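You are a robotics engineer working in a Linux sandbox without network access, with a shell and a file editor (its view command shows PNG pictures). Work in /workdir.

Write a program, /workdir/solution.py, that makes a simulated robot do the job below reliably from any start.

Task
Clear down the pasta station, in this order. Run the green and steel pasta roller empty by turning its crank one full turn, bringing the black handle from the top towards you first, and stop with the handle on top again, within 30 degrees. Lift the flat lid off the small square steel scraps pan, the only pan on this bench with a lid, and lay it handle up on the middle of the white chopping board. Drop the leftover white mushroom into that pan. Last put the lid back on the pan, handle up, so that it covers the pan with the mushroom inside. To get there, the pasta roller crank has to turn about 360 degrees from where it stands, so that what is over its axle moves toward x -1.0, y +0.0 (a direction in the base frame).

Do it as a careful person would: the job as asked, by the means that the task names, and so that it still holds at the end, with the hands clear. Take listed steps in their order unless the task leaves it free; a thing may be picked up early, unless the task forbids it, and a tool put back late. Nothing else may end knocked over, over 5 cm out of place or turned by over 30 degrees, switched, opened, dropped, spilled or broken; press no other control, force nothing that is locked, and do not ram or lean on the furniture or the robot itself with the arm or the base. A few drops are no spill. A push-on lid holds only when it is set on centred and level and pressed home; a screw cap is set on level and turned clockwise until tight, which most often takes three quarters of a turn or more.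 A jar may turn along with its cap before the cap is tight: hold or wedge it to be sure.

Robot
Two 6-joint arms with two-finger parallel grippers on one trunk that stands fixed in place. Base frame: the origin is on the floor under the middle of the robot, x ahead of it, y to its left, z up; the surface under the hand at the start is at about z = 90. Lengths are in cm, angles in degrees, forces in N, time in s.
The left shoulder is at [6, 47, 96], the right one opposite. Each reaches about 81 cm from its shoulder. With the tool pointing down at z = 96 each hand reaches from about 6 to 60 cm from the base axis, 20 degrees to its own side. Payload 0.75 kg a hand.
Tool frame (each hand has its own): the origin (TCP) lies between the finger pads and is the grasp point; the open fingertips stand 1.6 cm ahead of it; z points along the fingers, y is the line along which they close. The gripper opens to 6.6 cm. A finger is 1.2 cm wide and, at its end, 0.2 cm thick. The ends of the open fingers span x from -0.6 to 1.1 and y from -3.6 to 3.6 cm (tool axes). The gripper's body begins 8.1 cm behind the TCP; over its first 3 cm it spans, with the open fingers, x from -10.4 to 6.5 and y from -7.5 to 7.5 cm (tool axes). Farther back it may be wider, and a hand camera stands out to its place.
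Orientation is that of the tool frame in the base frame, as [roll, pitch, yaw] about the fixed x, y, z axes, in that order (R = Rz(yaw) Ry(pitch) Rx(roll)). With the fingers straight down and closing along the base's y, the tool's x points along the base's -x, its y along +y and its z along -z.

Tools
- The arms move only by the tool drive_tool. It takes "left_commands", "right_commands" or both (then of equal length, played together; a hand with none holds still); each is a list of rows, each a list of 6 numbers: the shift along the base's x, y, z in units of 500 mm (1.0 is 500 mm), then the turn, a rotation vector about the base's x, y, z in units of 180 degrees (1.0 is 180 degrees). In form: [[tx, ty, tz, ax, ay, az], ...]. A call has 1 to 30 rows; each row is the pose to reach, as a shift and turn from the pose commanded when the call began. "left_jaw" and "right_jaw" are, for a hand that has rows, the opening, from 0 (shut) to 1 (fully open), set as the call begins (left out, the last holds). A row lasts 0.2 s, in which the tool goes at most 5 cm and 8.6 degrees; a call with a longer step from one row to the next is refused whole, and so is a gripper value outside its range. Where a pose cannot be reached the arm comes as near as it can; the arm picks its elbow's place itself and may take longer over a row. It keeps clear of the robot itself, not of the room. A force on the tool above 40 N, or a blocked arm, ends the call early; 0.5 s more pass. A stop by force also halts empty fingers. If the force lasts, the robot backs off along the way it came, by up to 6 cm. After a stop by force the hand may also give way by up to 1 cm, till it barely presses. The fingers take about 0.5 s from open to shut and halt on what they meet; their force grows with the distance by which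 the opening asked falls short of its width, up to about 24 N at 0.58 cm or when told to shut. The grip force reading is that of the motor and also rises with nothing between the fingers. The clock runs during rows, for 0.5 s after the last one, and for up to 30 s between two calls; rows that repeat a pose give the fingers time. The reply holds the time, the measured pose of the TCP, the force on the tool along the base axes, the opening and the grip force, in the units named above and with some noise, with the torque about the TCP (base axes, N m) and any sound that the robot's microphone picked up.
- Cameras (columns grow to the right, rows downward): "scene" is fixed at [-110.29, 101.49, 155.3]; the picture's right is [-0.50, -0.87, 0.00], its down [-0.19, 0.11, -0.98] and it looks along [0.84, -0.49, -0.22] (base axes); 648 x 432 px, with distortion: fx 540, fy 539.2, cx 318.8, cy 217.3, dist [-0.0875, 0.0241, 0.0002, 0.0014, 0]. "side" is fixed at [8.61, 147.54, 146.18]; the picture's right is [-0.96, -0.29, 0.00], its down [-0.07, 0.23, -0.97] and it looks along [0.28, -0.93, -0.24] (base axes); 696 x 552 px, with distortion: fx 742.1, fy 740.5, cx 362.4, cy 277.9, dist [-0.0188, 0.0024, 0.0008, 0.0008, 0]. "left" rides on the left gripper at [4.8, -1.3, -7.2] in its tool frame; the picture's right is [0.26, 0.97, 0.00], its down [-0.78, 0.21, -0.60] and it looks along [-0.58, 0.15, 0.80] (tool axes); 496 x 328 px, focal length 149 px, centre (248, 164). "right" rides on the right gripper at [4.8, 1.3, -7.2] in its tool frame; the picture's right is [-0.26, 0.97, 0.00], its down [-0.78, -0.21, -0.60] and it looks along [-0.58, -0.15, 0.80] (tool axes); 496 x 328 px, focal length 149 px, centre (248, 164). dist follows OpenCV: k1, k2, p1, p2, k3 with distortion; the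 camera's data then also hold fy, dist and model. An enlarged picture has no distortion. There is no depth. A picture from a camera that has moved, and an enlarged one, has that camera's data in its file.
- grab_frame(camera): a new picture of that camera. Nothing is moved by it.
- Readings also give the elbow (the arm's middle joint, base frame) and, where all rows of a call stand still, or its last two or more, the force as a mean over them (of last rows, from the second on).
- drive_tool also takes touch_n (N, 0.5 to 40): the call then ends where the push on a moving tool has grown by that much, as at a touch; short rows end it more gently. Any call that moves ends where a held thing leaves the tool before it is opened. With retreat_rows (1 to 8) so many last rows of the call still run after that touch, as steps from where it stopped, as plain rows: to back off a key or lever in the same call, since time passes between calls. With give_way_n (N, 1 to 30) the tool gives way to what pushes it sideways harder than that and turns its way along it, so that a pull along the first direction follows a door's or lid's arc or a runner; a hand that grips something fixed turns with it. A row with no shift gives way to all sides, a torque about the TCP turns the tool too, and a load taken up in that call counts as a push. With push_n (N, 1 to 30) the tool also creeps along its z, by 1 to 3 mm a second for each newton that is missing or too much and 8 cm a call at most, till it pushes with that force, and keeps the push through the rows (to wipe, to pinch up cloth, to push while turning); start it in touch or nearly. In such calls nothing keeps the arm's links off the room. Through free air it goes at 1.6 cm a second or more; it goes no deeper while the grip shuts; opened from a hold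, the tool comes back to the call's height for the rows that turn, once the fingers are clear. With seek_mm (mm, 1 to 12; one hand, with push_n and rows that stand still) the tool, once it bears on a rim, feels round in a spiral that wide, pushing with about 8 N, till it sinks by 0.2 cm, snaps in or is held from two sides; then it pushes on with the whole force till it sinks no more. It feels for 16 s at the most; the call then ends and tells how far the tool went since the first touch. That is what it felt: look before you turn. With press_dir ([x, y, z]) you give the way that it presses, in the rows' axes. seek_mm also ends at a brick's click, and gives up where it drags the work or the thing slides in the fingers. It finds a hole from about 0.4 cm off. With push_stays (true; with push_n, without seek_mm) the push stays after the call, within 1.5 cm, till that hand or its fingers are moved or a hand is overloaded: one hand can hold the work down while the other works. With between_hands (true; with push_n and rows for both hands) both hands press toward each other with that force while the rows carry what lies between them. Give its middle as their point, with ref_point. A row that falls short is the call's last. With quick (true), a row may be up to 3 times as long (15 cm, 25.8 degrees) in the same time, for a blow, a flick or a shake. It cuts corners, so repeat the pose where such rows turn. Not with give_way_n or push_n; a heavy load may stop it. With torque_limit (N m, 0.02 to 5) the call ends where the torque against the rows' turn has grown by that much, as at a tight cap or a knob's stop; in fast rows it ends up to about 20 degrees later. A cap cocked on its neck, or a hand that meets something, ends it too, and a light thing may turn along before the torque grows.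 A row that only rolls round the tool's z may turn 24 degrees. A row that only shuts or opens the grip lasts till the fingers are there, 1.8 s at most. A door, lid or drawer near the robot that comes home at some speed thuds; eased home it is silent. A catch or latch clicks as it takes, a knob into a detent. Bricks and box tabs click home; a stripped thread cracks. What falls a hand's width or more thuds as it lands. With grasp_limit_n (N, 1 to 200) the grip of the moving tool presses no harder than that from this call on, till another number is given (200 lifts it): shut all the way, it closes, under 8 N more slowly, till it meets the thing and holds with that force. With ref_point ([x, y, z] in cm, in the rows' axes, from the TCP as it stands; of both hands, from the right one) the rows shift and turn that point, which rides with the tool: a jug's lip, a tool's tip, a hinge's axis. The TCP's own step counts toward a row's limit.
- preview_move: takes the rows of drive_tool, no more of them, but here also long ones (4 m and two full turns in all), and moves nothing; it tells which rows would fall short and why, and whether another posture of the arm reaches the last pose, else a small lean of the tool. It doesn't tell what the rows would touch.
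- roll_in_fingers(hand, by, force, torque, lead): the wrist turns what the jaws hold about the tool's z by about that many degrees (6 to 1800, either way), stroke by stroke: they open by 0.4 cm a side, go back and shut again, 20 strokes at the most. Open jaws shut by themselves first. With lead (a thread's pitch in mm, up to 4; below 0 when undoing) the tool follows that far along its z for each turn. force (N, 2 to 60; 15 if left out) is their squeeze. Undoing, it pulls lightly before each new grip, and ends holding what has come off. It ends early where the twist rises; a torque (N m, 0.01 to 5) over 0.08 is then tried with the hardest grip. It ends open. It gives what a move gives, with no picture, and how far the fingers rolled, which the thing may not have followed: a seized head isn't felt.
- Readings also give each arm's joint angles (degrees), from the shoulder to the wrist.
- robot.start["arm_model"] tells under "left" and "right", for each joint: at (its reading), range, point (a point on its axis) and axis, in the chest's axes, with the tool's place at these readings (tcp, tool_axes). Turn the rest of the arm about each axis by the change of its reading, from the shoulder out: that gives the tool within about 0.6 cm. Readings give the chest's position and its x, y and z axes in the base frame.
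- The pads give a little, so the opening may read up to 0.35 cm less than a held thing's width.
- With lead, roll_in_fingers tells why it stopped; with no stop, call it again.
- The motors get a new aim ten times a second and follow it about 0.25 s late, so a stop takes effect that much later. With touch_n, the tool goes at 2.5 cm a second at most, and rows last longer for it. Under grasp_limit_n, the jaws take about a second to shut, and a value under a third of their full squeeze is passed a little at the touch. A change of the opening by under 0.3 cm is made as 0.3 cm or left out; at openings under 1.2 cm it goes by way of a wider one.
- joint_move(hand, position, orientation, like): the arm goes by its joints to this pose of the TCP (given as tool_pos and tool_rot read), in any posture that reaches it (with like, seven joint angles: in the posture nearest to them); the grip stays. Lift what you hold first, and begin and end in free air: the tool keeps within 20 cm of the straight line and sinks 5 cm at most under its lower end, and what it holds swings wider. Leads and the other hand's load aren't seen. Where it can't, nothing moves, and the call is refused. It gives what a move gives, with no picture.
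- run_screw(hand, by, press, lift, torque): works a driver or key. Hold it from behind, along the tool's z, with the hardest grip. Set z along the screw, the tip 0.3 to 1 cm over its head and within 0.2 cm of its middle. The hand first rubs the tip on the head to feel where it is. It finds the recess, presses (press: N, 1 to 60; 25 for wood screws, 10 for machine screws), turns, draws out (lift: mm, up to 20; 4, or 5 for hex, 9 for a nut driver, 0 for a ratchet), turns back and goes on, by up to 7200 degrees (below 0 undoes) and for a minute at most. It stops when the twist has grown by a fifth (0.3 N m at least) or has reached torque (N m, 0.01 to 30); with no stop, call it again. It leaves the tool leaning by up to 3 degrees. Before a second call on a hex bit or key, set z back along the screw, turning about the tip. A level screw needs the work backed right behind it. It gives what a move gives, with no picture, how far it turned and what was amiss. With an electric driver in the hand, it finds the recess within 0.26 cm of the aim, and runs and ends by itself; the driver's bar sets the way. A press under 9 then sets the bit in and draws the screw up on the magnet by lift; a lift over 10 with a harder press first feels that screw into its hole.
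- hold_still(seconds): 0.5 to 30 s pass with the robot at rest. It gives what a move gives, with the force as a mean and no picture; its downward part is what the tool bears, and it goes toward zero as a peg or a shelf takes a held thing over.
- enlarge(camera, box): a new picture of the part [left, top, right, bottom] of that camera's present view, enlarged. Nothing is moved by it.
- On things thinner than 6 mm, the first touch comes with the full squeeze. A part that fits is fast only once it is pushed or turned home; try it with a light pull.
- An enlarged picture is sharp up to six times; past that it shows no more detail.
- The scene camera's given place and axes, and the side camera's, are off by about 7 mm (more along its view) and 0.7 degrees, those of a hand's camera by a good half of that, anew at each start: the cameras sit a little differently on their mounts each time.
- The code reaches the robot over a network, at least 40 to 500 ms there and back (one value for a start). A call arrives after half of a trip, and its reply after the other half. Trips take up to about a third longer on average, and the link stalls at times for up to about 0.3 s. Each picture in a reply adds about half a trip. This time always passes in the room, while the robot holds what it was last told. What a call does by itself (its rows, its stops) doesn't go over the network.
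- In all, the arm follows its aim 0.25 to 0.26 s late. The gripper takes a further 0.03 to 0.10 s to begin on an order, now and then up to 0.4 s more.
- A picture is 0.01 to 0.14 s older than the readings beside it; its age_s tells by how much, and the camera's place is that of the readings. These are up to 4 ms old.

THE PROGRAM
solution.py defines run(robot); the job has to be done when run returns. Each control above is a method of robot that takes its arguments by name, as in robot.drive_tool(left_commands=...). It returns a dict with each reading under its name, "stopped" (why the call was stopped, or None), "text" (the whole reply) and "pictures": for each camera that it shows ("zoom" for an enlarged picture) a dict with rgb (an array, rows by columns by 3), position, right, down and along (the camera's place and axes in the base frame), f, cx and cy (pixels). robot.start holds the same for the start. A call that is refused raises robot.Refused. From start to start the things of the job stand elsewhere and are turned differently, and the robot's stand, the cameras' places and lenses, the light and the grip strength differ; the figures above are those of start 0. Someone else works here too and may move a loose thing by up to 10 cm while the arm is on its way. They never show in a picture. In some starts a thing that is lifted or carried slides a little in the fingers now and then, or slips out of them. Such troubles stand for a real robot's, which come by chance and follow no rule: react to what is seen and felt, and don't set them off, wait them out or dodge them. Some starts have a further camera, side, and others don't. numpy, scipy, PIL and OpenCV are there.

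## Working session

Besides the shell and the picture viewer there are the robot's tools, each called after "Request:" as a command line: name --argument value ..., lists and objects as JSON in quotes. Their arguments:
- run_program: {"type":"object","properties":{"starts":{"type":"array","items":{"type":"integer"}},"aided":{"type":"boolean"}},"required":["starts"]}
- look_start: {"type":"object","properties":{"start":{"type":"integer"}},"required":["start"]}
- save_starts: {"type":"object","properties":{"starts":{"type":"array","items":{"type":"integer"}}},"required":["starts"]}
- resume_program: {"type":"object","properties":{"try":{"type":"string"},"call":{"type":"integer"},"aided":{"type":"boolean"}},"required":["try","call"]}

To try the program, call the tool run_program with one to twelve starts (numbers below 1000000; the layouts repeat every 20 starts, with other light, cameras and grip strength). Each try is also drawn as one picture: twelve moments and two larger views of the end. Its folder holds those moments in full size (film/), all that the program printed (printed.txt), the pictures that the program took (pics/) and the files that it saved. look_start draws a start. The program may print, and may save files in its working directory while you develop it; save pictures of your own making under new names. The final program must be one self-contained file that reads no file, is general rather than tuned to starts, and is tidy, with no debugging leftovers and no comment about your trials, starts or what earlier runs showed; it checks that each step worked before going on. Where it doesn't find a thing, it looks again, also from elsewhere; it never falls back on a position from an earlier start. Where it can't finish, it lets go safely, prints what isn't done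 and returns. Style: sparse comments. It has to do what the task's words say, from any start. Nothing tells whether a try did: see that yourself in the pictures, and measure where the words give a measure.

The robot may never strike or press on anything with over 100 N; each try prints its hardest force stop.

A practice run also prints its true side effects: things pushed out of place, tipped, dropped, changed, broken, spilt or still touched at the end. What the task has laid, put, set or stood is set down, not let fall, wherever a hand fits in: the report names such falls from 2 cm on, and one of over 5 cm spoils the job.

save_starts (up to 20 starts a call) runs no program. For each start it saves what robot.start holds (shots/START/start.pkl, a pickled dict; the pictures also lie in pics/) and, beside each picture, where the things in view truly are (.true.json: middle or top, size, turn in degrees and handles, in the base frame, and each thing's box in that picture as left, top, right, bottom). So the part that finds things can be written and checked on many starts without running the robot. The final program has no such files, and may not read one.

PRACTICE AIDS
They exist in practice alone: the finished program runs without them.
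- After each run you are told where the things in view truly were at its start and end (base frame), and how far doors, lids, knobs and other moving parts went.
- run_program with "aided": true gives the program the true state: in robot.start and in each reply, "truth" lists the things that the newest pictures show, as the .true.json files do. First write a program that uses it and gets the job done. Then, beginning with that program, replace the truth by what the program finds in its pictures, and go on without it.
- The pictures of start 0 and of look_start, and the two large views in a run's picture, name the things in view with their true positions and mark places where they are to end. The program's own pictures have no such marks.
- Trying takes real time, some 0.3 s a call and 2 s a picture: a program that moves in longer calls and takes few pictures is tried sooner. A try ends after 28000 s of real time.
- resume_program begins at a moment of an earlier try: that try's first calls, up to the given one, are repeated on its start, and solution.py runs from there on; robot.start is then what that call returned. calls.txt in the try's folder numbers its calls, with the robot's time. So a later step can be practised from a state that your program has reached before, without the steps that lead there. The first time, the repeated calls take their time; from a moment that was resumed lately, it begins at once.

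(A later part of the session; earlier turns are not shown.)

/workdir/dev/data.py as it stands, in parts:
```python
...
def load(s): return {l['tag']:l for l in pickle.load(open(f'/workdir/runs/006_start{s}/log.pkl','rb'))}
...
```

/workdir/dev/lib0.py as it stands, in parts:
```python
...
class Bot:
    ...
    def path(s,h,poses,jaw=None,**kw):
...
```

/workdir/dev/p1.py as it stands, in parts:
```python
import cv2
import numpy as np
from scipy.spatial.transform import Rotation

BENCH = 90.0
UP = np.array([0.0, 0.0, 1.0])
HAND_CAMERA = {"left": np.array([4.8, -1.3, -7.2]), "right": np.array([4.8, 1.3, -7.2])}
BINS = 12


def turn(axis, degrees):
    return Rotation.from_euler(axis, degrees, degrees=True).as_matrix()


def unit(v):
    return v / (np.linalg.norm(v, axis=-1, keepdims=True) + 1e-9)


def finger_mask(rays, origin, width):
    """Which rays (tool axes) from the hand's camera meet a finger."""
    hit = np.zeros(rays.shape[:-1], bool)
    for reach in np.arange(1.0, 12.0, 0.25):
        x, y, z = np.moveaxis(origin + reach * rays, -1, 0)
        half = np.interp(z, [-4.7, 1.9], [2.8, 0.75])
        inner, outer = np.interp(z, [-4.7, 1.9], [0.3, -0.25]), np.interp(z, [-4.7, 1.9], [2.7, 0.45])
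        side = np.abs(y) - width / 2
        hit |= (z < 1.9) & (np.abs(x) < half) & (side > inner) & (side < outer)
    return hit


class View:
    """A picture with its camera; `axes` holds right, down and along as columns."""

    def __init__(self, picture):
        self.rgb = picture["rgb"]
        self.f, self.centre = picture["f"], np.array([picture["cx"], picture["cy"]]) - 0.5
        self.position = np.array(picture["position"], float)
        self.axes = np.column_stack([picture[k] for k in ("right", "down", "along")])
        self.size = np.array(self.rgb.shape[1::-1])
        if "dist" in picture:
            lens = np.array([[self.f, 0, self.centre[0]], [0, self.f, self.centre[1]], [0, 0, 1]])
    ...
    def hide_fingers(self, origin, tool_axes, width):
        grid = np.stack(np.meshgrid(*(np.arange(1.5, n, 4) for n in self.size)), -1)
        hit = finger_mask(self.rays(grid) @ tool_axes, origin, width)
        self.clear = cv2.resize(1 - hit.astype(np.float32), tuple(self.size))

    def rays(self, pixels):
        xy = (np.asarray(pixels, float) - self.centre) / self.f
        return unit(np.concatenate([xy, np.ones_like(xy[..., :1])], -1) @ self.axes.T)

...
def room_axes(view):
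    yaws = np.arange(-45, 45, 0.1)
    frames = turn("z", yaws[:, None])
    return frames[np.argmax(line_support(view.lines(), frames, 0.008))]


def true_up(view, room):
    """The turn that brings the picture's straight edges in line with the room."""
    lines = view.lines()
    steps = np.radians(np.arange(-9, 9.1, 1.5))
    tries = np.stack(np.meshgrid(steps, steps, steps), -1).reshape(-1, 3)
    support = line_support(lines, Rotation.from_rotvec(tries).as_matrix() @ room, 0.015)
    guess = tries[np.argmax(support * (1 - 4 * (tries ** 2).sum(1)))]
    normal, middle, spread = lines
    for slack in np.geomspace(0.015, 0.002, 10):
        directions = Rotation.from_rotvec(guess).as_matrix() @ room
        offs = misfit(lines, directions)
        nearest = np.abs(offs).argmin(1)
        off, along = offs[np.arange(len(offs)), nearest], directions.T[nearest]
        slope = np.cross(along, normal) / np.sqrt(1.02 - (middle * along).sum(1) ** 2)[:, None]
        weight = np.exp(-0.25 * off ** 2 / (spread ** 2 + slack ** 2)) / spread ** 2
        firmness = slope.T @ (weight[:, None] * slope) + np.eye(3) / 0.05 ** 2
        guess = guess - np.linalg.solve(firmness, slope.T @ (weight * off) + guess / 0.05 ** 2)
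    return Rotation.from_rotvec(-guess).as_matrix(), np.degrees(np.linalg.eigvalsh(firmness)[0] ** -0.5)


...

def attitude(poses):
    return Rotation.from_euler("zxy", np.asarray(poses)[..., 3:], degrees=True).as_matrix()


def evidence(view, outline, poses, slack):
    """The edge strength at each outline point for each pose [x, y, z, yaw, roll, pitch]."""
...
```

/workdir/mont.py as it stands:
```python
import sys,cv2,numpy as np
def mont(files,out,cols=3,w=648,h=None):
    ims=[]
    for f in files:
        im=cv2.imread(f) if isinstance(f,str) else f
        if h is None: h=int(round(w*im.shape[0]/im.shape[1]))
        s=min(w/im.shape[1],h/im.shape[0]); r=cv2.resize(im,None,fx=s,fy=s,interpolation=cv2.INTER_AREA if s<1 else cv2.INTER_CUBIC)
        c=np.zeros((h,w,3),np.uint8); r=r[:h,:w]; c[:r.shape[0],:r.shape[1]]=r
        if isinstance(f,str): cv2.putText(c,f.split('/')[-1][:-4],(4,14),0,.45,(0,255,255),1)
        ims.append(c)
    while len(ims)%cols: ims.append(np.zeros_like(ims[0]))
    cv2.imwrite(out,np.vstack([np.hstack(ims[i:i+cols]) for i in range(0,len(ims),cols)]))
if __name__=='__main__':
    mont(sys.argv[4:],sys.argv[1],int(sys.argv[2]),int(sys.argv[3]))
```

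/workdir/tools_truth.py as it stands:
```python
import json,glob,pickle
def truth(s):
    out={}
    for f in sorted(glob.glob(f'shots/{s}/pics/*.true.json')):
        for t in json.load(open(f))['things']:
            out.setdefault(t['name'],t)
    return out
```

```bash
cd /workdir && cat dev/lib0.py dev/models.py dev/calib.py dev/data.py dev/t3.py dev/t5.py dev/t6.py dev/e3.py
```

```text
import numpy as np, pickle, cv2, time
from scipy.spatial.transform import Rotation as Rot
def rx(a): return Rot.from_euler('x',a,degrees=True).as_matrix()
def ry(a): return Rot.from_euler('y',a,degrees=True).as_matrix()
def rz(a): return Rot.from_euler('z',a,degrees=True).as_matrix()
DOWN=np.diag([-1.,1.,-1.])
def ori(az=0,tilt=0,spin=0):
    return rz(az)@ry(-tilt)@rz(spin)@DOWN
class Bot:
    def __init__(s,robot):
        s.r=robot; s.last=robot.start; s.log=[]; s.truth={}
        s.cmd={h:s.pose(h) for h in('left','right')}
        s.note(robot.start)
    def note(s,r):
        for t in r.get('truth',[]) or []: s.truth[t['name']]=t
    def pose(s,h):
        return np.array(s.last[h+'_tool_pos'],float), Rot.from_euler('xyz',s.last[h+'_tool_rot'],degrees=True).as_matrix()
    def path(s,h,poses,jaw=None,**kw):
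        for i in range(0,len(poses),30):
            p0,R0=s.cmd[h]
            rows=[list((p-p0)/50)+list(Rot.from_matrix(R@R0.T).as_rotvec()/np.pi) for p,R in poses[i:i+30]]
            a={h+'_commands':[[float(x) for x in r] for r in rows]}
            if jaw is not None: a[h+'_jaw']=jaw
            s.last=s.r.drive_tool(**a,**kw); s.note(s.last)
            if s.last['stopped']:
                print('STOP',s.last['stopped']); s.cmd[h]=s.pose(h); return False
            s.cmd[h]=poses[i:i+30][-1]
        return True
    def move(s,h,p,R=None,step=3.5,turn=7,hold=1,**kw):
        p0,R0=s.cmd[h]; p=np.array(p,float); R=R0 if R is None else R
        w=Rot.from_matrix(R@R0.T).as_rotvec()
        n=int(max(1,np.ceil(np.linalg.norm(p-p0)/step),np.ceil(np.degrees(np.linalg.norm(w))/turn)))
        ps=[(p0+(p-p0)*k/n,Rot.from_rotvec(w*k/n).as_matrix()@R0) for k in range(1,n+1)]
        return s.path(h,ps+[ps[-1]]*hold,**kw)
    def show(s,h,tag=''):
        p,R=s.pose(h); pc,Rc=s.cmd[h]
        print(tag,'t',s.last['clock'],'pos',p,'err',np.round(p-pc,2),np.round(np.degrees(Rot.from_matrix(R@Rc.T).as_rotvec()),1),'F',s.last[h+'_wrist_force'],'w',s.last[h+'_width'],s.last[h+'_finger_force'],'q',s.last[h+'_joint angles'])
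    def snap(s,cam,tag='',box=None):
        r=s.r.grab_frame(camera=cam) if box is None else s.r.enlarge(camera=cam,box=[float(b) for b in box])
        s.note(r)
        p=r['pictures'][cam if box is None else 'zoom']
        s.log.append(dict(tag=tag,cam=cam,pic=p,read={k:v for k,v in s.last.items() if k not in('pictures','truth','text','arm_model')},truth=dict(s.truth)))
        return p
    def zoom(s,cam,X,r,tag=''):
        p=s.r.start['pictures'][cam] if cam in('scene','side') else s.snap(cam,tag+'_full')
        d=np.asarray(X,float)-p['position']; z=d@p['along']
        u=p['cx']+p['f']*(d@p['right'])/z; v=p['cy']+p['f']*(d@p['down'])/z; h=r*p['f']/z
        H,W=p['rgb'].shape[:2]
        try: return s.snap(cam,tag,[max(0,u-h),max(0,v-h*H/W),min(W,u+h),min(H,v+h*H/W)])
        except s.r.Refused as e: print('refused',e)
    def save(s): pickle.dump(s.log,open('log.pkl','wb'))
from p1 import *
def loop(corners, radius=0.0, channel=brightness, weight=1):
    return [(a, b, radius, channel, weight) for a, b in zip(corners, corners[1:] + corners[:1])]
def rectangle(hx, hy, z, x=0.0, y=0.0):
    return [(x + hx, y + hy, z), (x - hx, y + hy, z), (x - hx, y - hy, z), (x + hx, y - hy, z)]
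def block(hx, hy, low, high, x=0.0, y=0.0):
    return (x - hx, y - hy, low), (x + hx, y + hy, high)
def lid(d):
    hx,hy,leg,top,r=d
    bow = [(-leg, 0, 0), (-leg, 0, top-.7), (.7-leg, 0, top), (leg-.7, 0, top), (leg, 0, top-.7), (leg, 0, 0)]
    return Shape(loop(rectangle(hx,hy,0)) + [(a, b, r, brightness, 1.5) for a, b in zip(bow, bow[1:])])
def roller(d):
    cx,hx,y0,y1,hy,top,r,h0,h1,hr=d
    edges,blocks=[],[]
    for y in (y0,y1):
        up,down=rectangle(hx-r,hy-r,top-r,cx,y),rectangle(hx-r,hy-r,-10.3+r,cx,y)
        edges+=loop(up,r,greenness)+[(a,b,r,greenness,1) for a,b in zip(up,down)]
        blocks.append(block(hx-.4*r,hy-.4*r,-10.3,top-.4*r,cx,y))
    edges+=[((0,h0,9.4),(0,h1,9.4),hr,brightness,3)]
    return Shape(edges,blocks)
def draw(view,shape,pose,s=1,im=None,col=(0,0,255)):
    if im is None: im=cv2.resize(view.rgb[:,:,::-1].copy(),None,fx=s,fy=s,interpolation=cv2.INTER_CUBIC)
    pose=np.array(pose,float); A=attitude(pose)
    P=shape.outline(.6,A.T@(view.position-pose[:3]))[0]
    for u,v in (view.project(P@A.T+pose[:3])+.5)*s-.5: cv2.circle(im,(int(u*16),int(v*16)),14,col,-1,cv2.LINE_AA,4)
    return im
from data import *; from models import *; from mont import mont
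from scipy.optimize import least_squares
def pts(shape,eye,counts=None):
    out=[];cs=[]
    for i,(a,b,r,ch,w) in enumerate(shape.edges):
        a,b=np.array(a,float),np.array(b,float); L=np.linalg.norm(b-a)
        n=counts[i] if counts else max(1,round(L*w/.8)); cs.append(n)
        P=a+(b-a)*(np.arange(n)[:,None]+.5)/n; T=np.tile((b-a)/L,(n,1))
        for s in ((1,-1) if r else (0,)): out.append((P+s*r*unit(np.cross(T,P-eye)),T,np.full(n,ch)))
    return [np.concatenate(c) for c in zip(*out)]+[cs]
def calibrate(make,d0,dsd,items,radii=(10,6,4,3,3,2)):
    d=np.array(d0,float); poses=[np.array(it[1],float) for it in items]
    for rad in radii:
        sh=make(d); obs=[]
        for (v,_,anchor,sd),p in zip(items,poses):
            A=attitude(p); eye=A.T@(v.position-p[:3]); P,T,C,cs=pts(sh,eye)
            keep=np.ones(len(P),bool); st=np.where(C==greenness,-np.inf,0)
            for lo,hi in sh.blocks:
                cr=(np.array([lo,hi])[:,None]-P)/(eye-P+1e-9); keep&=np.maximum(cr.min(0).max(1),st)>cr.max(0).min(1)
            uv=v.project(P@A.T+p[:3]); t=unit(v.project((P+.01*T)@A.T+p[:3])-uv); n=np.c_[-t[:,1],t[:,0]]
            keep&=v.sees(uv); k=np.rint(np.arctan2(t[:,1],t[:,0])*BINS/np.pi)%BINS
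            o=np.arange(-rad,rad+.1,.25); S=np.zeros((len(P),len(o)),np.float32)
            q=uv[:,None]+n[:,None]*o[:,None]
            for ch in set(C): m=C==ch; S[m]=cv2.remap(v.edges(ch,0),q[m,:,0].astype(np.float32),(q[m,:,1]+k[m,None]*v.size[1]).astype(np.float32),1)
            S*=1-.3*(o/rad)**2; j=S.argmax(1); keep&=S.max(1)>.4
            obs.append((eye,cs,keep,n,q[np.arange(len(P)),j]))
        def res_view(sh,i,p):
            v,_,anchor,sd=items[i]; eye,cs,keep,n,tg=obs[i]; P=pts(sh,eye,cs)[0]
            return ((v.project(P@attitude(p).T+p[:3])-tg)*n).sum(1)[keep]
        for _ in range(3):
            nd=len(d); N=nd+6*len(items); H=np.zeros((N,N)); g=np.zeros(N); sh=make(d); shs=[make(d+1e-3*e) for e in np.eye(nd)]; allr=[]
            for i,p in enumerate(poses):
                r=res_view(sh,i,p); allr.append(r)
                J=np.array([(res_view(s,i,p)-r)/1e-3 for s in shs]+[(res_view(sh,i,p+1e-3*e)-r)/1e-3 for e in np.eye(6)]).T
                w=.2/(1+(r/(rad/3))**2)**2; idx=np.r_[:nd,nd+6*i:nd+6*i+6]
                H[np.ix_(idx,idx)]+=J.T@(w[:,None]*J); g[idx]+=J.T@(w*r)
                sd=np.array(items[i][3],float); k=idx[nd:]; H[k,k]+=1/sd**2; g[k]+=(p-items[i][2])/sd**2
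            k=np.arange(nd); H[k,k]+=1/np.array(dsd)**2; g[k]+=(d-d0)/np.array(dsd)**2
            st=-np.linalg.solve(H,g); d+=st[:nd]
            for i in range(len(poses)): poses[i]=poses[i]+st[nd+6*i:nd+6*i+6]
        print(rad,np.round(d,2),'rms',round(float(np.median(np.abs(np.concatenate(allr)))),2))
    return d,poses
def handview(D,tag):
    l=D[tag]; full=D[tag+'_full'] if tag+'_full' in D else D[tag.replace('_z','')]
    p,R,w=toolpose(l); f=View(full['pic']); f.hide_fingers(HAND_CAMERA[l['cam']],R,w); Q,sd=true_up(f,np.eye(3))
    v=View(l['pic']); v.hide_fingers(HAND_CAMERA[l['cam']],R,w)
    v.axes=Q@v.axes; v.position=p+Q@(v.position-p); v.Q=Q; v.tcp=p; v.R=R
    return v
import pickle,sys,glob,numpy as np
sys.path.insert(0,'/workdir'); sys.path.insert(0,'/workdir/dev')
from scipy.spatial.transform import Rotation
STARTS=[13,1,18,4,10,17,14,7]
def load(s): return {l['tag']:l for l in pickle.load(open(f'/workdir/runs/006_start{s}/log.pkl','rb'))}
def toolpose(l):
    h=l['cam']; r=l['read']; return np.array(r[h+'_tool_pos']),Rotation.from_euler('xyz',r[h+'_tool_rot'],degrees=True).as_matrix(),r[h+'_width']
from calib import *
def roller(d):
    cx,hx,y0,y1,hy,top,r,h0,h1,hr,ax,ay0,ay1,atop=d
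    edges,blocks=[],[]
    for y in (y0,y1):
        up,down=rectangle(hx-r,hy-r,top-r,cx,y),rectangle(hx-r,hy-r,-10.3+r,cx,y)
        edges+=loop(up,r,greenness)+[(a,b,r,greenness,1) for a,b in zip(up,down)]
        blocks.append(block(hx-.32*r,hy-.32*r,-10.3,top-.32*r,cx,y))
    edges+=[((0,h0,9.4),(0,h1,9.4),hr,brightness,3)]
    c=[(hr*np.sin(a),h1,9.4+hr*np.cos(a)) for a in np.arange(8)*np.pi/4]
    edges+=[((x,y,1),(x,y,8.3),0,brightness,1) for x in (-ax,ax) for y in (ay0,ay1)]
    blocks.append(((-ax+.03,ay0+.03,0),(ax-.03,ay1-.03,atop)))
    edges+=loop(c,0,brightness,3); blocks.append(((-.68*hr,h1+.05,9.4-.68*hr),(.68*hr,h0,9.4+.68*hr)))
    return Shape(edges,blocks)
d0=np.array([-2.1,5.0,1.5,20.5,1.5,5.3,.6,-1.8,-9.3,1.0,.7,-1.8,-1.2,10])
items=[];names=[]
for s in STARTS:
    D=load(s)
    for tag in('scene_roller','side_roller','c16','c6','v3_z','v1_z'):
        l=D[tag]; fixed=tag[0]=='s'; v=View(l['pic']) if fixed else handview(D,tag)
        p0=np.r_[l['truth']['pasta roller crank']['pivot'],0,0,0]
        sd=[1.5,1.5,1.5,.7,.7,.7] if fixed else [.7,.7,.7,.5,.5,.5]
        p,q,seen=refine(v,roller(d0),p0,sd,p0,np.array(sd),slacks=(16,8,4,2,0) if fixed else (8,4,2,0))
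        v.cache={k:m for k,m in v.cache.items() if k[1]==0}
        if q>.4 and seen>.15: items.append((v,p,p0,sd)); names.append((s,tag))
print(len(items))
d,poses=calibrate(roller,d0,[.5,.5,.5,.5,.5,.5,.1,.5,.5,.2,.2,.4,.4,.01],items)
for n,p,it in zip(names,poses,items):
    if n[1][0]!='s': print(n,np.round(p-it[2],1))
sel=[i for i,n in enumerate(names) if n[0] in(13,18)][:12]
mont([draw(items[i][0],roller(d),poses[i]) for i in sel],'my/a.png',4,490,330)
from calib import *
def axes(side,q):
    q=np.array(q,float); sg=-1 if side=='left' else 1
    R=turn('z',sg*q[0]); a=[np.array([0,0,1.]),R[:,1]]
    R=R@turn('y',q[1]+q[3]-90); a.append(R[:,0])
    R=R@turn('x',sg*q[4]); a.append(R[:,1])
    R=R@turn('y',q[5]); a.append(R[:,0]); R=R@turn('x',sg*q[6])
    return np.array(a).T,R@np.array([[0,0,1],[0,1,0],[-1,0,0.]])
LID=lid([8.7,8,2.4,2.45,.35])
out={}
for s in STARTS:
    D=load(s); A=[];E=[];tags=[]
    for tag,l in D.items():
        if l['cam']=='left' and l['pic']['f']<150:
            v=View(l['pic']); p,R,w=toolpose(l); v.hide_fingers(HAND_CAMERA['left'],R,w)
            Q,sd=true_up(v,np.eye(3)); a,Rf=axes('left',l['read']['left_joint angles'])
            assert np.abs(Rf-R).max()<.03,(Rf,R)
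            A.append(a);E.append(np.degrees(Rotation.from_matrix(Q).as_rotvec()));tags.append(tag)
    A=np.vstack(A);E=np.concatenate(E); x=np.linalg.solve(A.T@A+np.eye(5)*.02,A.T@E)
    print(s,np.round(x,1),'res rms',np.round((E-A@x).std(),2),'max',np.round(np.abs(E-A@x).max(),1),'raw',np.round(np.sqrt((E**2).mean()),1))
    o=[]
    for tag in('v1_z','v2_z','l20','l12','l5','v5_z'):
        v=handview(D,tag); p0=np.r_[D[tag]['truth']['sixth-size lid']['centre'][:2],96.8,0,0,0]
        p,q,seen=refine(v,LID,p0,[.7,.7,.7,.5,.5,.5],p0,[.7,.7,.7,1,.7,.7],slacks=(8,4,2,0)); o.append(f'{tag} {np.round(p-p0,1)[:3]} {q:.2f}')
    print('    ',' '.join(o))
from calib import *
def fingers(d):
    edges=[]
    for s,(xa,xb,yo,yi,xa2,yo2,xb2,yi2) in ((1,d[:8]),(-1,d[:8])):
        a,b=(xa,s*(3.3+yo),1.6),(xb,s*(3.3+yi),1.6)
        edges+=[(a,(xa2,s*(3.3+yo2),-1.5),0,brightness,3),(b,(xb2,s*(3.3+yi2),-2.5),0,brightness,3),((xa,s*(3.3+yi),1.6),b,0,brightness,6),(a,(xa,s*(3.3+yi),1.6),0,brightness,12)]
    return Shape(edges)
def toolview(pic,R,hand):
    v=View(pic); v.axes=R.T@v.axes; v.position=HAND_CAMERA[hand].copy(); return v
d0=np.array([.6,-.6,.25,0,1.7,1.4,-2.0,.3])
items=[]
for s in STARTS:
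    D=load(s)
    for tag in('l5_full','v2','b14_full','v5'):
        l=D[tag]; p,R,w=toolpose(l); v=toolview(l['pic'],R,l['cam']); sd=[.3,.3,.3,.3,.3,.3]
        p,q,seen=refine(v,fingers(d0),np.zeros(6),sd,np.zeros(6),np.array(sd),slacks=(4,2,0)); v.cache={k:m for k,m in v.cache.items() if k[1]==0}
        items.append((v,p,np.zeros(6),sd))
d,poses=calibrate(fingers,d0,[.2,.2,.1,.1,.5,.5,.5,.5],items,radii=(6,4,3,2,2))
for i in range(0,len(poses),4): print(STARTS[i//4],*[np.round(p[:3],2) for p in poses[i:i+4]])
mont([draw(items[i][0],fingers(d),poses[i],3)[270:750,360:1140] for i in (0,3,9,14)],'my/a.png',4,490)
items=[]
for s in STARTS:
    D=load(s)
    for tag in('scene_pan','side_pan','l12','l5','v5_z'):
        l=D[tag]; fixed=tag[0]=='s'; v=View(l['pic']) if fixed else handview(D,tag)
        p0=np.r_[l['truth']['sixth-size lid']['centre'][:2],96.8,0,0,0]; sd=[1.5,1.5,1.5,.7,.7,.7] if fixed else [.7,.7,.7,.5,.5,.5]
        p,q,seen=refine(v,lid([8.7,8,2.4,2.45,.35]),p0,sd,p0,np.array(sd),slacks=(16,8,4,2,0) if fixed else (8,4,2,0)); v.cache={k:m for k,m in v.cache.items() if k[1]==0}
        if q>.5: items.append((v,p,p0,sd))
calibrate(lid,np.array([8.7,8,2.4,2.45,.35]),[.01,.1,.3,.3,.1],items,radii=(4,3,2))
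def cori(t,s=10): return ry(-t)@rx(s)@rz(-90)@DOWN
def run(robot):
    b=Bot(robot); T=b.truth; L='left'
    def view(h,tag,p,R,X=None,r=12):
        b.move(h,p,R,hold=3)
        if X is None: b.snap(h,tag); b.snap(h,tag+'_z',[124,0,372,164])
        else: b.zoom(h,X,r,tag)
    view(L,'v1',[22,34,122],ori(-10,35))
    view(L,'v2',[30,20,122],ori(-20,25))
    view(L,'v3',[28,48,122],ori(0,35))
    lid=np.array(T['sixth-size lid']['handles'][0]); pv=np.array(T['pasta roller crank']['pivot']); bd=np.array(T['white prep board']['centre'])
    hd=pv+[0,-7.8,9.4]
    R=cori(50)
    view(L,'c16',hd-16*R[:,2],R,hd+[0,5,-3],12)
    view(L,'c6',hd-6*R[:,2],R,hd+[0,5,-1],10)
    b.move(L,hd-18*R[:,2],R)
    R=ori(0,30)
    view(L,'l20',lid-20*R[:,2],R,lid,16)
    view(L,'l12',lid-12*R[:,2],R,lid,12)
    view(L,'l5',lid-5*R[:,2],R,lid,8)
    b.move(L,lid-16*R[:,2],R)
    m=np.array(T['mushroom']['centre'])
    R=ori(-40,25)
    view(L,'m22',m-22*R[:,2],R,m,10)
    b.move(L,[28,40,120],ori(0,20))
    view('right','v4',[24,-27,122],ori(15,35))
    view('right','v5',[32,-17,122],ori(25,25))
    R=ori(0,35)
    view('right','b14',bd+[0,0,3]-14*R[:,2],R,bd,14)
    for c in('scene','side'):
        b.zoom(c,pv+[0,6,0],24,c+'_roller'); b.zoom(c,lid-[0,0,4],16,c+'_pan')
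    b.save()
```

```bash
cd /workdir && python3 - <<'E'
import sys; sys.path.insert(0,'dev')
from data import *
from mont import mont
D=load(13)
print(D['l5']['truth'].keys())
for k,t in D['l5']['truth'].items(): print(k,{a:b for a,b in t.items() if a not in('name','box')})
ims=[D[t]['pic']['rgb'][:,:,::-1].copy() for t in ('v1','v2','v3','v4','v5','c16_full','c6_full','l20_full','l12_full','l5_full','m22_full','b14_full')]
mont(ims,'my/a.png',3,600)
E
```

```text
dict_keys(['pasta roller crank', 'sixth-size lid', 'white prep board', 'mushroom', 'sixth-size pan', 'ramekin of garlic oil', 'pizza base', 'measuring jug', 'front pasta roll', 'washed lettuce heart', 'back pasta roll', 'third-size pan', 'stand mixer speed dial', 'stand mixer head', 'stand mixer', 'stand mixer beater', 'mixer bowl', 'egg', 'egg tray'])
pasta roller crank {'centre': [58.5, 46.9, 108.9], 'handles': [[58.5, 45.5, 110.9]], 'moves': 'turns', 'axis': [0.0, -1.0, 0.0], 'pivot': [58.5, 51.0, 101.5], 'now': 0.0, 'shut_open': [0.0, 360.0]}
sixth-size lid {'centre': [48.0, 19.0, 98.1], 'size': [17.4, 16.0, 3.2], 'yaw': 0.0, 'tilt': 0, 'foot_top_z': [96.5, 99.6], 'handles': [[48.0, 19.0, 99.1]]}
white prep board {'centre': [46.0, -10.0, 90.6], 'size': [36.0, 26.0, 1.2], 'yaw': 90.0, 'tilt': 0, 'foot_top_z': [90.0, 91.2]}
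mushroom {'centre': [41.5, 36.7, 91.5], 'size': [4.5, 4.2, 3.1], 'yaw': -103.0, 'tilt': 0, 'foot_top_z': [90.0, 93.1]}
sixth-size pan {'centre': [48.0, 19.0, 93.2], 'size': [16.0, 14.6, 6.5], 'yaw': 0.0, 'tilt': 0, 'foot_top_z': [90.0, 96.5]}
ramekin of garlic oil {'centre': [37.0, -58.0, 92.0], 'size': [7.4, 7.4, 4.0], 'yaw': 0.0, 'tilt': 0, 'foot_top_z': [90.0, 94.0]}
pizza base {'centre': [44.0, -40.0, 90.3], 'size': [23.0, 22.4, 0.7], 'yaw': 0.0, 'tilt': 0, 'foot_top_z': [90.0, 90.7]}
measuring jug {'centre': [43.0, -70.0, 97.2], 'size': [17.3, 12.0, 14.5], 'yaw': 90.0, 'tilt': 0, 'foot_top_z': [90.0, 104.5], 'handles': [[43.0, -62.0, 98.0]]}
front pasta roll {'centre': [54.3, 62.0, 101.5], 'moves': 'turns', 'axis': [0.0, -1.0, 0.0], 'pivot': [54.3, 73.0, 101.5], 'now': 0.0, 'shut_open': [0.0, 360.0]}
washed lettuce heart {'centre': [67.3, -45.1, 92.4], 'size': [8.4, 4.9, 4.0], 'yaw': 15.0, 'tilt': 0, 'foot_top_z': [90.4, 94.4]}
back pasta roll {'centre': [58.5, 62.0, 101.5], 'moves': 'turns', 'axis': [0.0, -1.0, 0.0], 'pivot': [58.5, 73.0, 101.5], 'now': 0.0, 'shut_open': [0.0, 360.0]}
third-size pan {'centre': [67.0, -45.0, 93.2], 'size': [30.9, 16.0, 6.5], 'yaw': 90.0, 'tilt': 0, 'foot_top_z': [90.0, 96.5]}
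stand mixer speed dial {'centre': [75.5, 40.3, 118.8], 'handles': [[75.5, 40.1, 118.8]], 'moves': 'turns', 'axis': [0.0, -1.0, 0.0], 'pivot': [75.5, 39.2, 118.8], 'now': 0.0, 'shut_open': [0.0, 120.0]}
stand mixer head {'centre': [82.9, 33.0, 118.6], 'handles': [[100.6, 33.0, 118.8]], 'moves': 'turns', 'axis': [0.0, -1.0, 0.0], 'pivot': [70.5, 33.0, 113.2], 'now': 0.0, 'shut_open': [0.0, 50.0]}
stand mixer {'centre': [84.0, 33.0, 101.2], 'size': [25.4, 35.0, 22.4], 'yaw': 90.0, 'tilt': 0, 'foot_top_z': [90.0, 112.4]}
stand mixer beater {'centre': [91.0, 33.0, 103.1], 'moves': 'turns', 'axis': [0.0, 0.0, 1.0], 'pivot': [91.0, 33.0, 108.8], 'now': 0.0, 'shut_open': [0.0, 180.0]}
mixer bowl {'centre': [91.0, 34.8, 101.6], 'size': [23.7, 20.0, 15.0], 'yaw': 90.0, 'tilt': 0, 'foot_top_z': [94.0, 109.1], 'handles': [[91.0, 46.0, 104.0]]}
egg {'centre': [69.8, -16.5, 93.9], 'size': [4.3, 4.3, 5.7], 'yaw': 0.0, 'tilt': 2, 'foot_top_z': [90.9, 96.8]}
egg tray {'centre': [67.0, -11.0, 91.4], 'size': [10.8, 15.6, 2.7], 'yaw': 0.0, 'tilt': 0, 'foot_top_z': [90.0, 92.7]}
```

View /workdir/my/a.png

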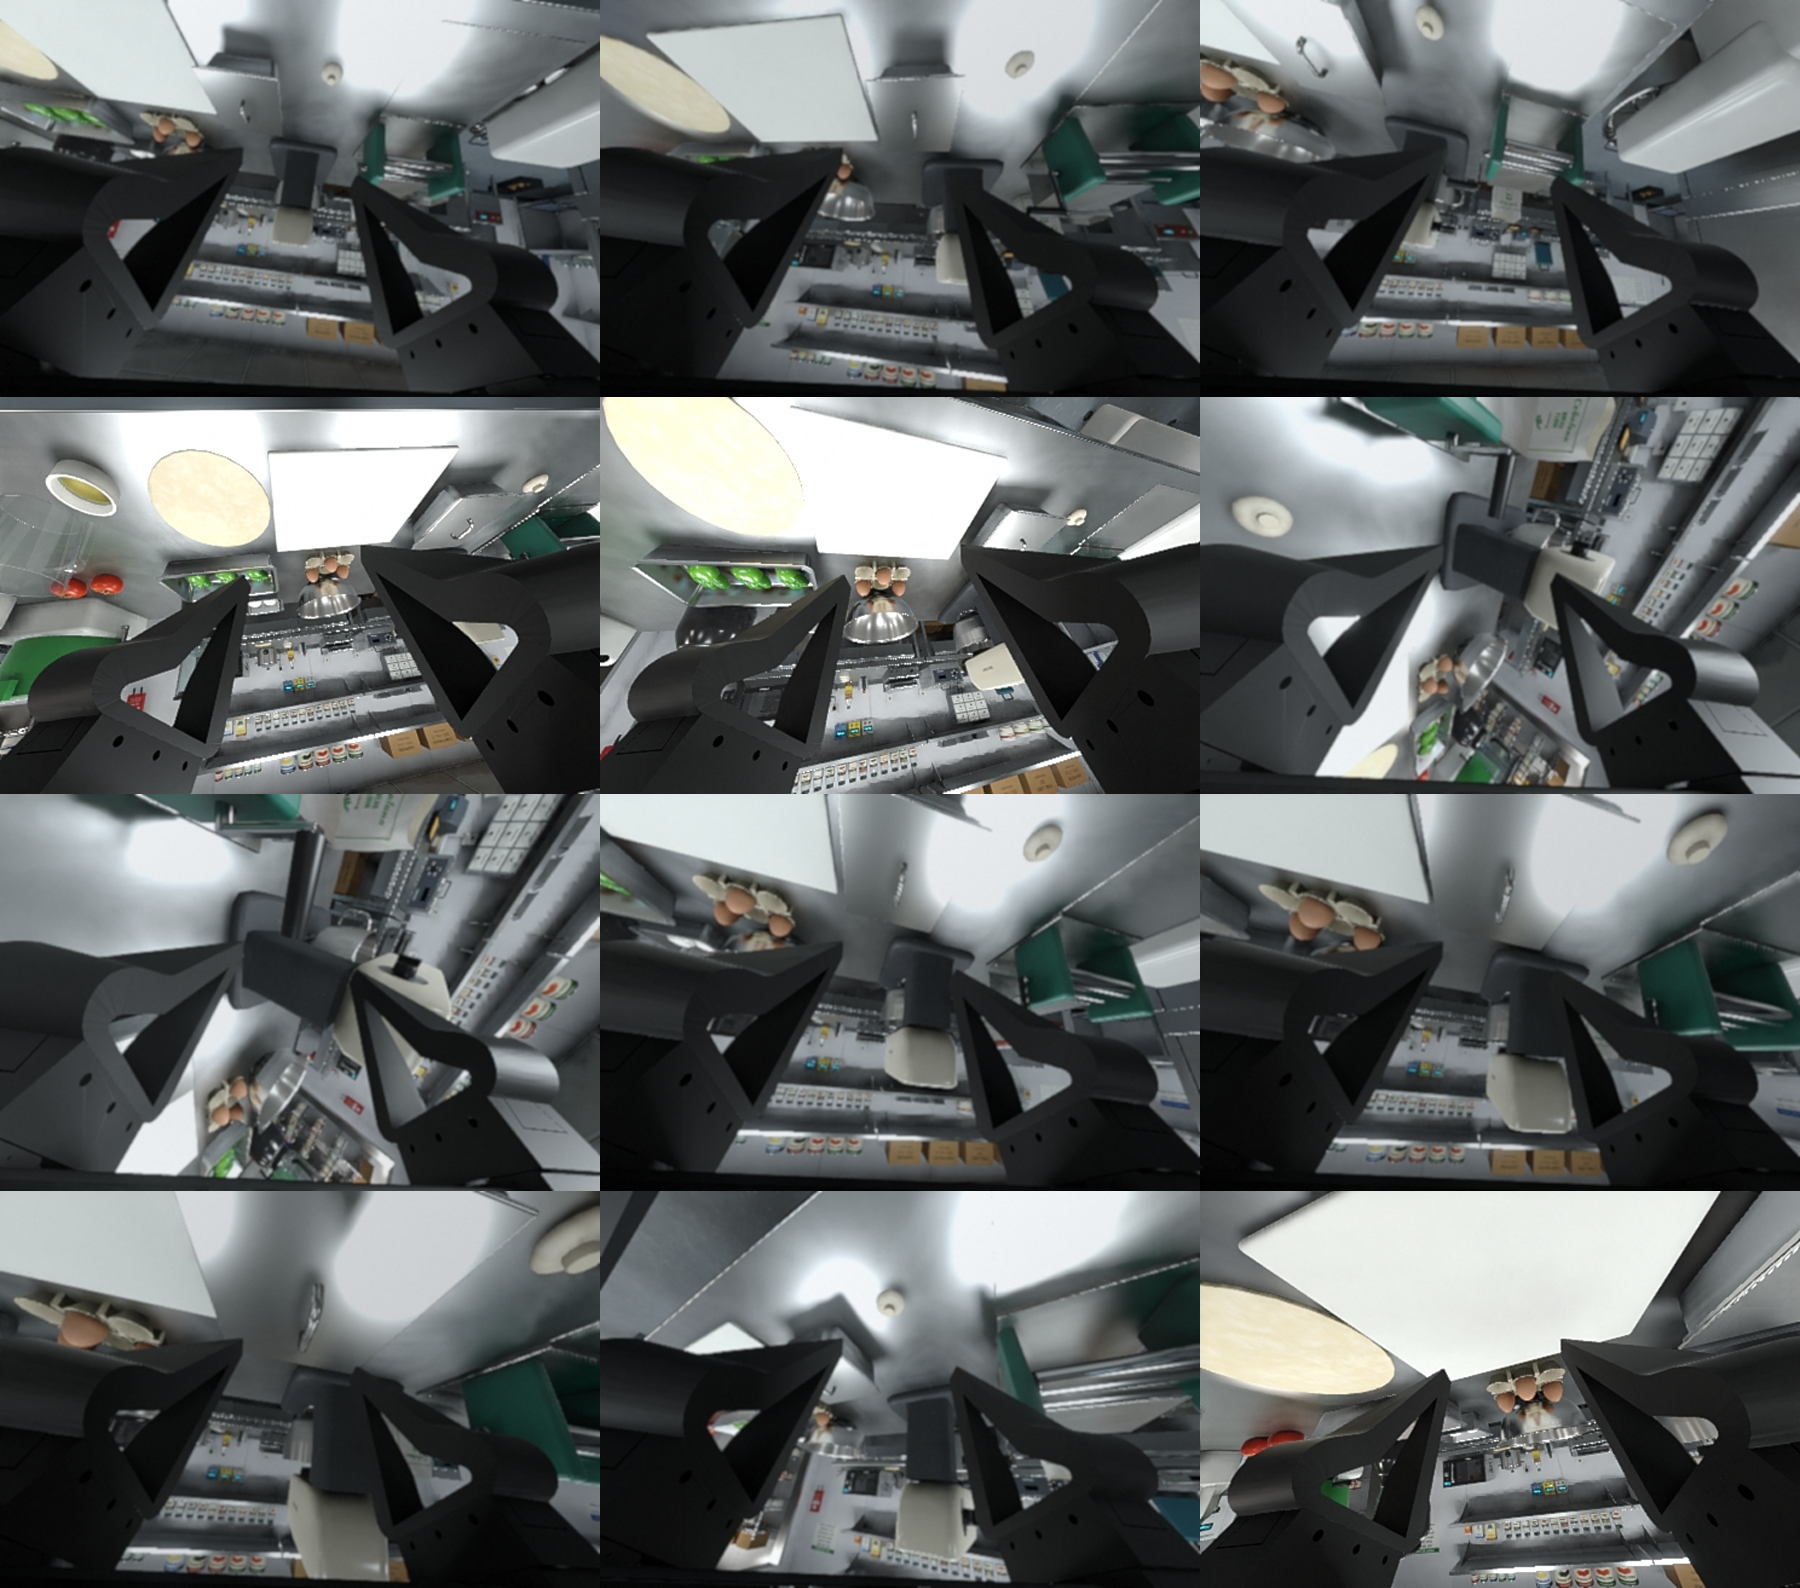

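View /workdir/start0/pics/000_side.png

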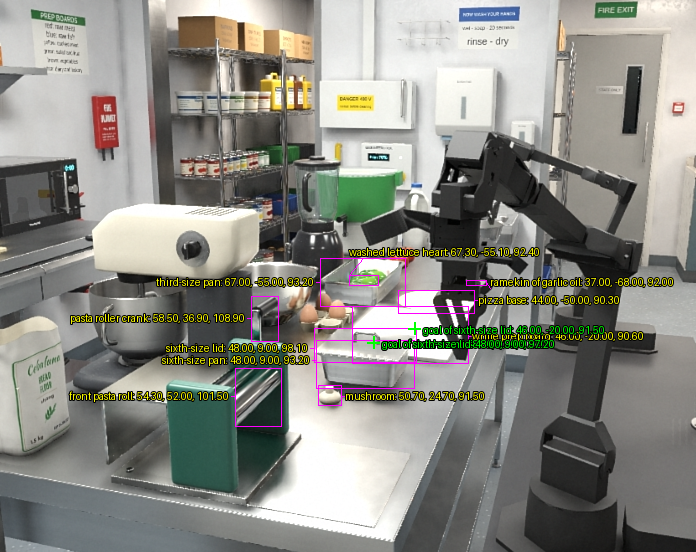

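```bash
mkdir -p /workdir/src && cd /workdir/src && python3 - <<'E'
s=open('../dev/p1.py').read()
head='''import cv2
import numpy as np
from scipy.spatial.transform import Rotation

# A pose is [x, y, z, yaw, roll, pitch]; a tool pose with no turn has the fingers straight down.
BENCH = 90.0
BOARD_TOP = BENCH + 1.2
PAN_TOP = BENCH + 6.5
LID_THICKNESS, LID_BAR = 0.3, 2.35
CRANK_RADIUS, CRANK_HEIGHT = 9.4, 11.5
FINGERTIP, FULL_OPENING = 1.6, 6.6
UP = np.array([0.0, 0.0, 1.0])
DOWN = np.diag([-1.0, 1.0, -1.0])
HAND_CAMERA = {"left": np.array([4.8, -1.3, -7.2]), "right": np.array([4.8, 1.3, -7.2])}
BINS = 12


class Stuck(Exception):
    """The job cannot go on."""


def unit(v):
    return v / (np.linalg.norm(v, axis=-1, keepdims=True) + 1e-9)


def grid(*ranges):
    return np.stack(np.meshgrid(*ranges, indexing="ij"), -1).reshape(-1, len(ranges)).astype(float)


def attitude(poses):
    angles = np.asarray(poses, float)[..., 3:]
    turns = Rotation.from_euler("zxy", angles.reshape(-1, 3), degrees=True)
    return turns.as_matrix().reshape(angles.shape + (3,))


def pose_of(position, axes):
    angles = Rotation.from_matrix(axes.reshape(-1, 3, 3)).as_euler("zxy", degrees=True)
    return np.concatenate([position, angles.reshape(position.shape)], -1)


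def carried(poses, points):
    """Points given in the frame of each pose, in the base frame."""
    return points @ np.swapaxes(attitude(poses), -1, -2) + poses[..., None, :3]


def compose(frame, local):
    axes, local = attitude(frame), np.asarray(local, float)
    return pose_of(frame[..., :3] + (axes @ local[..., :3, None])[..., 0], axes @ attitude(local))


def relative(frame, pose):
    axes = attitude(frame).T
    return pose_of(axes @ (pose[:3] - frame[:3]), axes @ attitude(pose))


def raised(poses, height):
    return poses + np.array([0, 0, height, 0, 0, 0])


def backed(poses, distance):
    return compose(poses, [0, 0, distance, 0, 0, 0])


def apart(a, b):
    return np.linalg.norm(a[..., :2] - b[..., :2], axis=-1)


def between(a, b, step=3.5, turn=6.0):
    count = int(max(np.linalg.norm(b[:3] - a[:3]) / step, np.abs(b[3:] - a[3:]).sum() / turn)) + 1
    return np.linspace(a, b, count + 1)[1:]


'''
open('a_base.py','w').write(head)
body=s[s.index('def finger_mask'):]
body=body.replace('''def attitude(poses):
    return Rotation.from_euler("zxy", np.asarray(poses)[..., 3:], degrees=True).as_matrix()


''','').replace('''    frames = turn("z", yaws[:, None])
''','''    frames = attitude(grid(0, 0, 0, yaws, 0, 0))
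''').replace("tries = np.stack(np.meshgrid(steps, steps, steps), -1).reshape(-1, 3)","tries = grid(steps, steps, steps)").replace("grid = np.stack(np.meshgrid(*(np","pixels = np.stack(np.meshgrid(*(np").replace("self.rays(grid)","self.rays(pixels)")
open('b_view.py','w').write(body+'\n\n')
E
cat > d_arm.py <<'E'
def gripper_hull(width):
    """Points on the gripper's skin, in the frame of a tool pose."""
    points = [grid([-3.3, 3.3], np.linspace(-7.5, 7.5, 5), [-8.1, -10.5]), grid(6.5, [-3, 0, 3], [-7.2, -9.5]),
              grid([-5.5, -10.8], [-2.5, 2.5], [-10.5, -15]), grid([-3, 3], [-3, 3], [-15, -20])]
    for z, half, thick in ((1.6, 0.6, 0.2), (-0.5, 1.3, 1.0), (-2.6, 2.0, 1.7), (-4.7, 2.7, 2.5)):
        points.append(grid([-half, half], [-width / 2 - thick, width / 2 + thick], z))
    return np.vstack(points) @ DOWN


def clearance(poses, hull, boxes):
    """The least gap between the hull at each pose and the boxes (pose, low corner, high corner)."""
    points, gaps = carried(poses, hull), []
    for pose, low, high in boxes:
        local = (points - pose[:3]) @ attitude(pose)
        beyond = np.maximum(low - local, local - high)
        gaps.append((np.linalg.norm(np.maximum(beyond, 0), axis=-1) + np.minimum(beyond.max(-1), 0)).min(-1))
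    return np.min(gaps, 0)


class Arm:
    """One arm with its camera. Its joints' zero errors are learnt from the room's edges in the pictures."""

    def __init__(self, robot, side, room):
        self.robot, self.side, self.room = robot, side, room
        self.shoulder = np.array([6.0, 47.0 if side == "left" else -47.0, 96.0])
        self.zeros, self.doubt = np.zeros(5), np.eye(5) * np.radians(3) ** 2
        self.trim = np.zeros(3)
        self.reading = robot.start
        self.sent = self.measured()

    def measured(self):
        turn = Rotation.from_euler("xyz", self.reading[self.side + "_tool_rot"], degrees=True)
        return pose_of(np.array(self.reading[self.side + "_tool_pos"], float), turn.as_matrix() @ DOWN)

    @property
    def width(self):
        return self.reading[self.side + "_width"]

    @property
    def pose(self):
        return self.skewed(self.measured(), 1)

    @property
    def aim(self):
        return self.skewed(self.sent, 1) - np.r_[self.trim, 0, 0, 0]

    def joints(self, poses):
        """The stretch from shoulder to wrist, and the axes of waist, elbow, forearm, wrist and tool."""
        along = -attitude(poses)[..., 2]
        wrist = poses[..., :3] - 20 * along - self.shoulder
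        stretch = np.linalg.norm(wrist, axis=-1)
        across = unit(np.cross(UP, wrist))
        bend = np.arccos(np.minimum(stretch / 60.6, 1))[..., None]
        forearm = np.cos(bend) * unit(wrist) + np.sin(bend) * np.cross(across, unit(wrist))
        return stretch, np.stack([UP + 0 * along, across, forearm, unit(np.cross(forearm, along)), along], -1)

    def leeway(self, poses):
        """Roughly how many cm each pose lies within the arm's range."""
        stretch, axes = self.joints(poses)
        pitch = np.degrees(np.arccos((axes[..., 2] * axes[..., 4]).sum(-1)))
        roll = np.degrees(np.arccos(np.clip((axes[..., 3] * attitude(poses)[..., 1]).sum(-1), -1, 1)))
        return np.min([60.6 - stretch, stretch - 22, (126 - pitch) / 3, (pitch - 12) / 3, (150 - roll) / 5,
                       (160 - np.abs(poses[..., 3])) / 5], 0)

    def skewed(self, poses, sign):
        """Turns poses as read into true ones (sign 1), or back (sign -1)."""
        turn = Rotation.from_rotvec(sign * self.joints(poses)[1] @ self.zeros).as_matrix()
        return pose_of(poses[..., :3], turn @ attitude(poses))

    def follow(self, poses, width=None, **options):
        """Drives through the poses; False if the robot stopped short."""
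        if width is not None:
            options[self.side + "_jaw"] = width / FULL_OPENING
        poses = self.skewed(np.vstack([poses, poses[-1]]), -1) + np.r_[self.trim, 0, 0, 0]
        for part in np.array_split(poses, len(poses) // 25 + 1):
            turns = Rotation.from_matrix(attitude(part) @ attitude(self.sent).T).as_rotvec()
            rows = np.hstack([(part[:, :3] - self.sent[:3]) / 50, turns / np.pi])
            self.reading = self.robot.drive_tool(**{self.side + "_commands": rows.tolist()}, **options)
            if self.reading["stopped"]:
                self.sent, self.trim = self.measured(), np.zeros(3)
                return False
            self.sent = part[-1]
        return True

    def move(self, goal, step=3.5, **options):
        return self.follow(between(self.aim, goal, step), **options)

    def settle(self, goal, step=1.0, **options):
        """Moves to the goal and trims away the sag of the soft joints."""
        free = self.move(goal, step, **options)
        for _ in range(3):
            miss = goal[:3] - self.pose[:3]
            if not free or np.linalg.norm(miss) < 0.2:
                break
            self.trim = np.clip(self.trim + 0.8 * miss, -1.5, 1.5)
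            free = self.move(goal, step)
        return free

    def jaws(self, width, **options):
        self.follow(np.array([self.aim] * 3), width, **options)

    def travel(self, goal, boxes):
        """Goes to the goal by the lowest way that keeps clear of the boxes."""
        self.trim = np.zeros(3)
        start, hull, routes = self.aim, gripper_hull(FULL_OPENING), []
        for rise in (0, 5, 10, 16, 24):
            tops = [end + np.r_[rise * (UP + 0.6 * unit(self.shoulder - end[:3])), 0, 0, 0] for end in (start, goal)]
            route = np.vstack([between(a, b) for a, b in zip([start] + tops, tops + [goal])])
            needed = np.minimum(3, clearance(np.array([start, goal]), hull, boxes).min())
            routes.append((min(clearance(route, hull, boxes).min() - needed, self.leeway(route).min(), -0.1), route))
        if not self.follow(max(routes, key=lambda route: route[0])[1]):
            raise Stuck(f"the {self.side} arm is blocked")

    def look(self):
        """A picture from the hand's camera, with the camera's true place and axes."""
        picture = self.robot.grab_frame(camera=self.side)["pictures"][self.side]
        axes = self.joints(self.measured())[1]
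        fix, spread = true_up(self.placed(picture), self.room)
        surprise = Rotation.from_matrix(fix).as_rotvec()
        cover = axes @ self.doubt @ axes.T + np.eye(3) * np.radians(0.4 + spread) ** 2
        if surprise @ np.linalg.solve(cover, surprise) < 20:
            gain = self.doubt @ axes.T @ np.linalg.inv(cover)
            self.zeros = self.zeros + gain @ surprise
            self.doubt = self.doubt - gain @ axes @ self.doubt + np.eye(5) * np.radians(0.3) ** 2
        return self.placed(picture)

    def placed(self, picture):
        view, read, true = View(picture), self.measured(), self.pose
        view.hide_fingers(HAND_CAMERA[self.side], attitude(read) @ DOWN, self.width)
        view.axes = attitude(true) @ attitude(read).T @ view.axes
        view.position = carried(true, DOWN @ HAND_CAMERA[self.side])[0]
        return view


E
cat > t_crank.py <<'E'
def run(robot):
    T={t['name']:t for t in robot.start['truth']}
    L=Arm(robot,'left',np.eye(3))
    bench=(np.zeros(6),np.array([-99,-199,0]),np.array([199,199,BENCH]))
    for p in ([22,34,122,-10,0,-35],[28,48,122,-50,0,-35]):
        L.travel(np.array(p,float),[bench]); L.look(); print(np.degrees(L.zeros).round(1))
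        r=robot.grab_frame(camera='left'); T.update({t['name']:t for t in r['truth']})
    roller=np.r_[T['pasta roller crank']['pivot'],0,0,0]; mush=np.r_[T['mushroom']['centre'],0,0,0]; pan=np.r_[T['sixth-size pan']['centre'][:2],PAN_TOP,0,0,0]
    print(roller,mush)
    body=(roller,np.array([-6.5,-1.9,-12]),np.array([14,23,5.6]))
    boxes=[(raised(bench[0],-1),)+bench[1:],body,(mush,np.full(3,-2.3),np.array([2.3,2.3,1.6])),(pan,np.array([-8.7,-8,-7]),np.array([8.7,8,3])),(roller,np.array([13,-40,-12]),np.array([50,0,30]))]
    def grips(angles,tilts,side):
        a=np.radians(angles); local=np.stack(np.broadcast_arrays(-CRANK_RADIUS*np.sin(a),-7.0,CRANK_RADIUS*np.cos(a),-90,side,-tilts),-1)
        return backed(compose(roller,local),FINGERTIP-1.2)
    def plan(a,b):
        o=grid(np.arange(-10,70,5),[0,10,20,30],[10,18]); f=np.linspace(0,1,int((b-a)/4)+2)
        tilts=o[:,:1]+f*(b-a-o[:,1:2]); P=grips(a+f*(b-a),tilts,o[:,2:])
        c=clearance(P,gripper_hull(3),boxes).min(1); l=L.leeway(P).min(1)
        s=2*np.minimum(c,1.5)+np.minimum(l,1.5)+.2*np.minimum(l,5)-o[:,1]/25-np.maximum(tilts.max(1)-70,0)/10-np.abs(tilts.mean(1)-45)/100+o[:,2]/200
        i=s.argmax(); print('plan',round(a),b,o[i],'clear %.1f lee %.1f'%(c[i],l[i])); return P[i]
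    def angle(near):
        h=relative(roller,backed(L.pose,1.2-FINGERTIP)); a=np.degrees(np.arctan2(-h[0],h[2])); return near+(a-near+180)%360-180,np.hypot(h[0],h[2])
    def show(tag):
        now=[t['now'] for t in L.reading.get('truth',[]) if t['name']=='pasta roller crank']
        print('  ',tag,'err',(L.pose-L.aim).round(1)[:3],'trim',L.trim.round(1),'F',L.reading['left_wrist_force'],'w',L.width,'ang %.1f r %.1f'%angle(a),now,L.reading['stopped'] or '')
    a=0
    for b in (50,100,145,215,260,310,360):
        P=plan(a,b)
        if a==0:
            L.travel(backed(P[0],10),boxes+[(roller,np.array([-1.1,-8.5,0]),np.array([1.1,0,10.5]))]); L.look(); L.jaws(4.5)
        L.settle(P[0]); show('at')
        L.jaws(0); show('shut')
        if L.width<1: break
        L.follow(P); show('end')
        a=angle(b)[0]
        L.trim*=0; L.move(L.pose,width=3.4); 
        robot.grab_frame(camera='left')
    L.move(backed(L.aim,10),width=4.5); show('out')
E
cat a_base.py b_view.py d_arm.py t_crank.py > ../solution.py; python3 -c "
import sys; sys.path.insert(0,'/workdir')
from tools_truth import truth
for s in range(20):
    T=truth(s); print(s,T['pasta roller crank']['pivot'][:2] if 'pasta roller crank' in T else None,T.get('mushroom',{}).get('centre'))"
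```

```text
0 None None
1 None None
2 None None
3 None None
4 None None
5 None None
6 None None
7 None None
8 None None
9 None None
10 None None
11 None None
12 None None
13 None None
14 None None
15 None None
16 None None
17 None None
18 None None
19 None None
```

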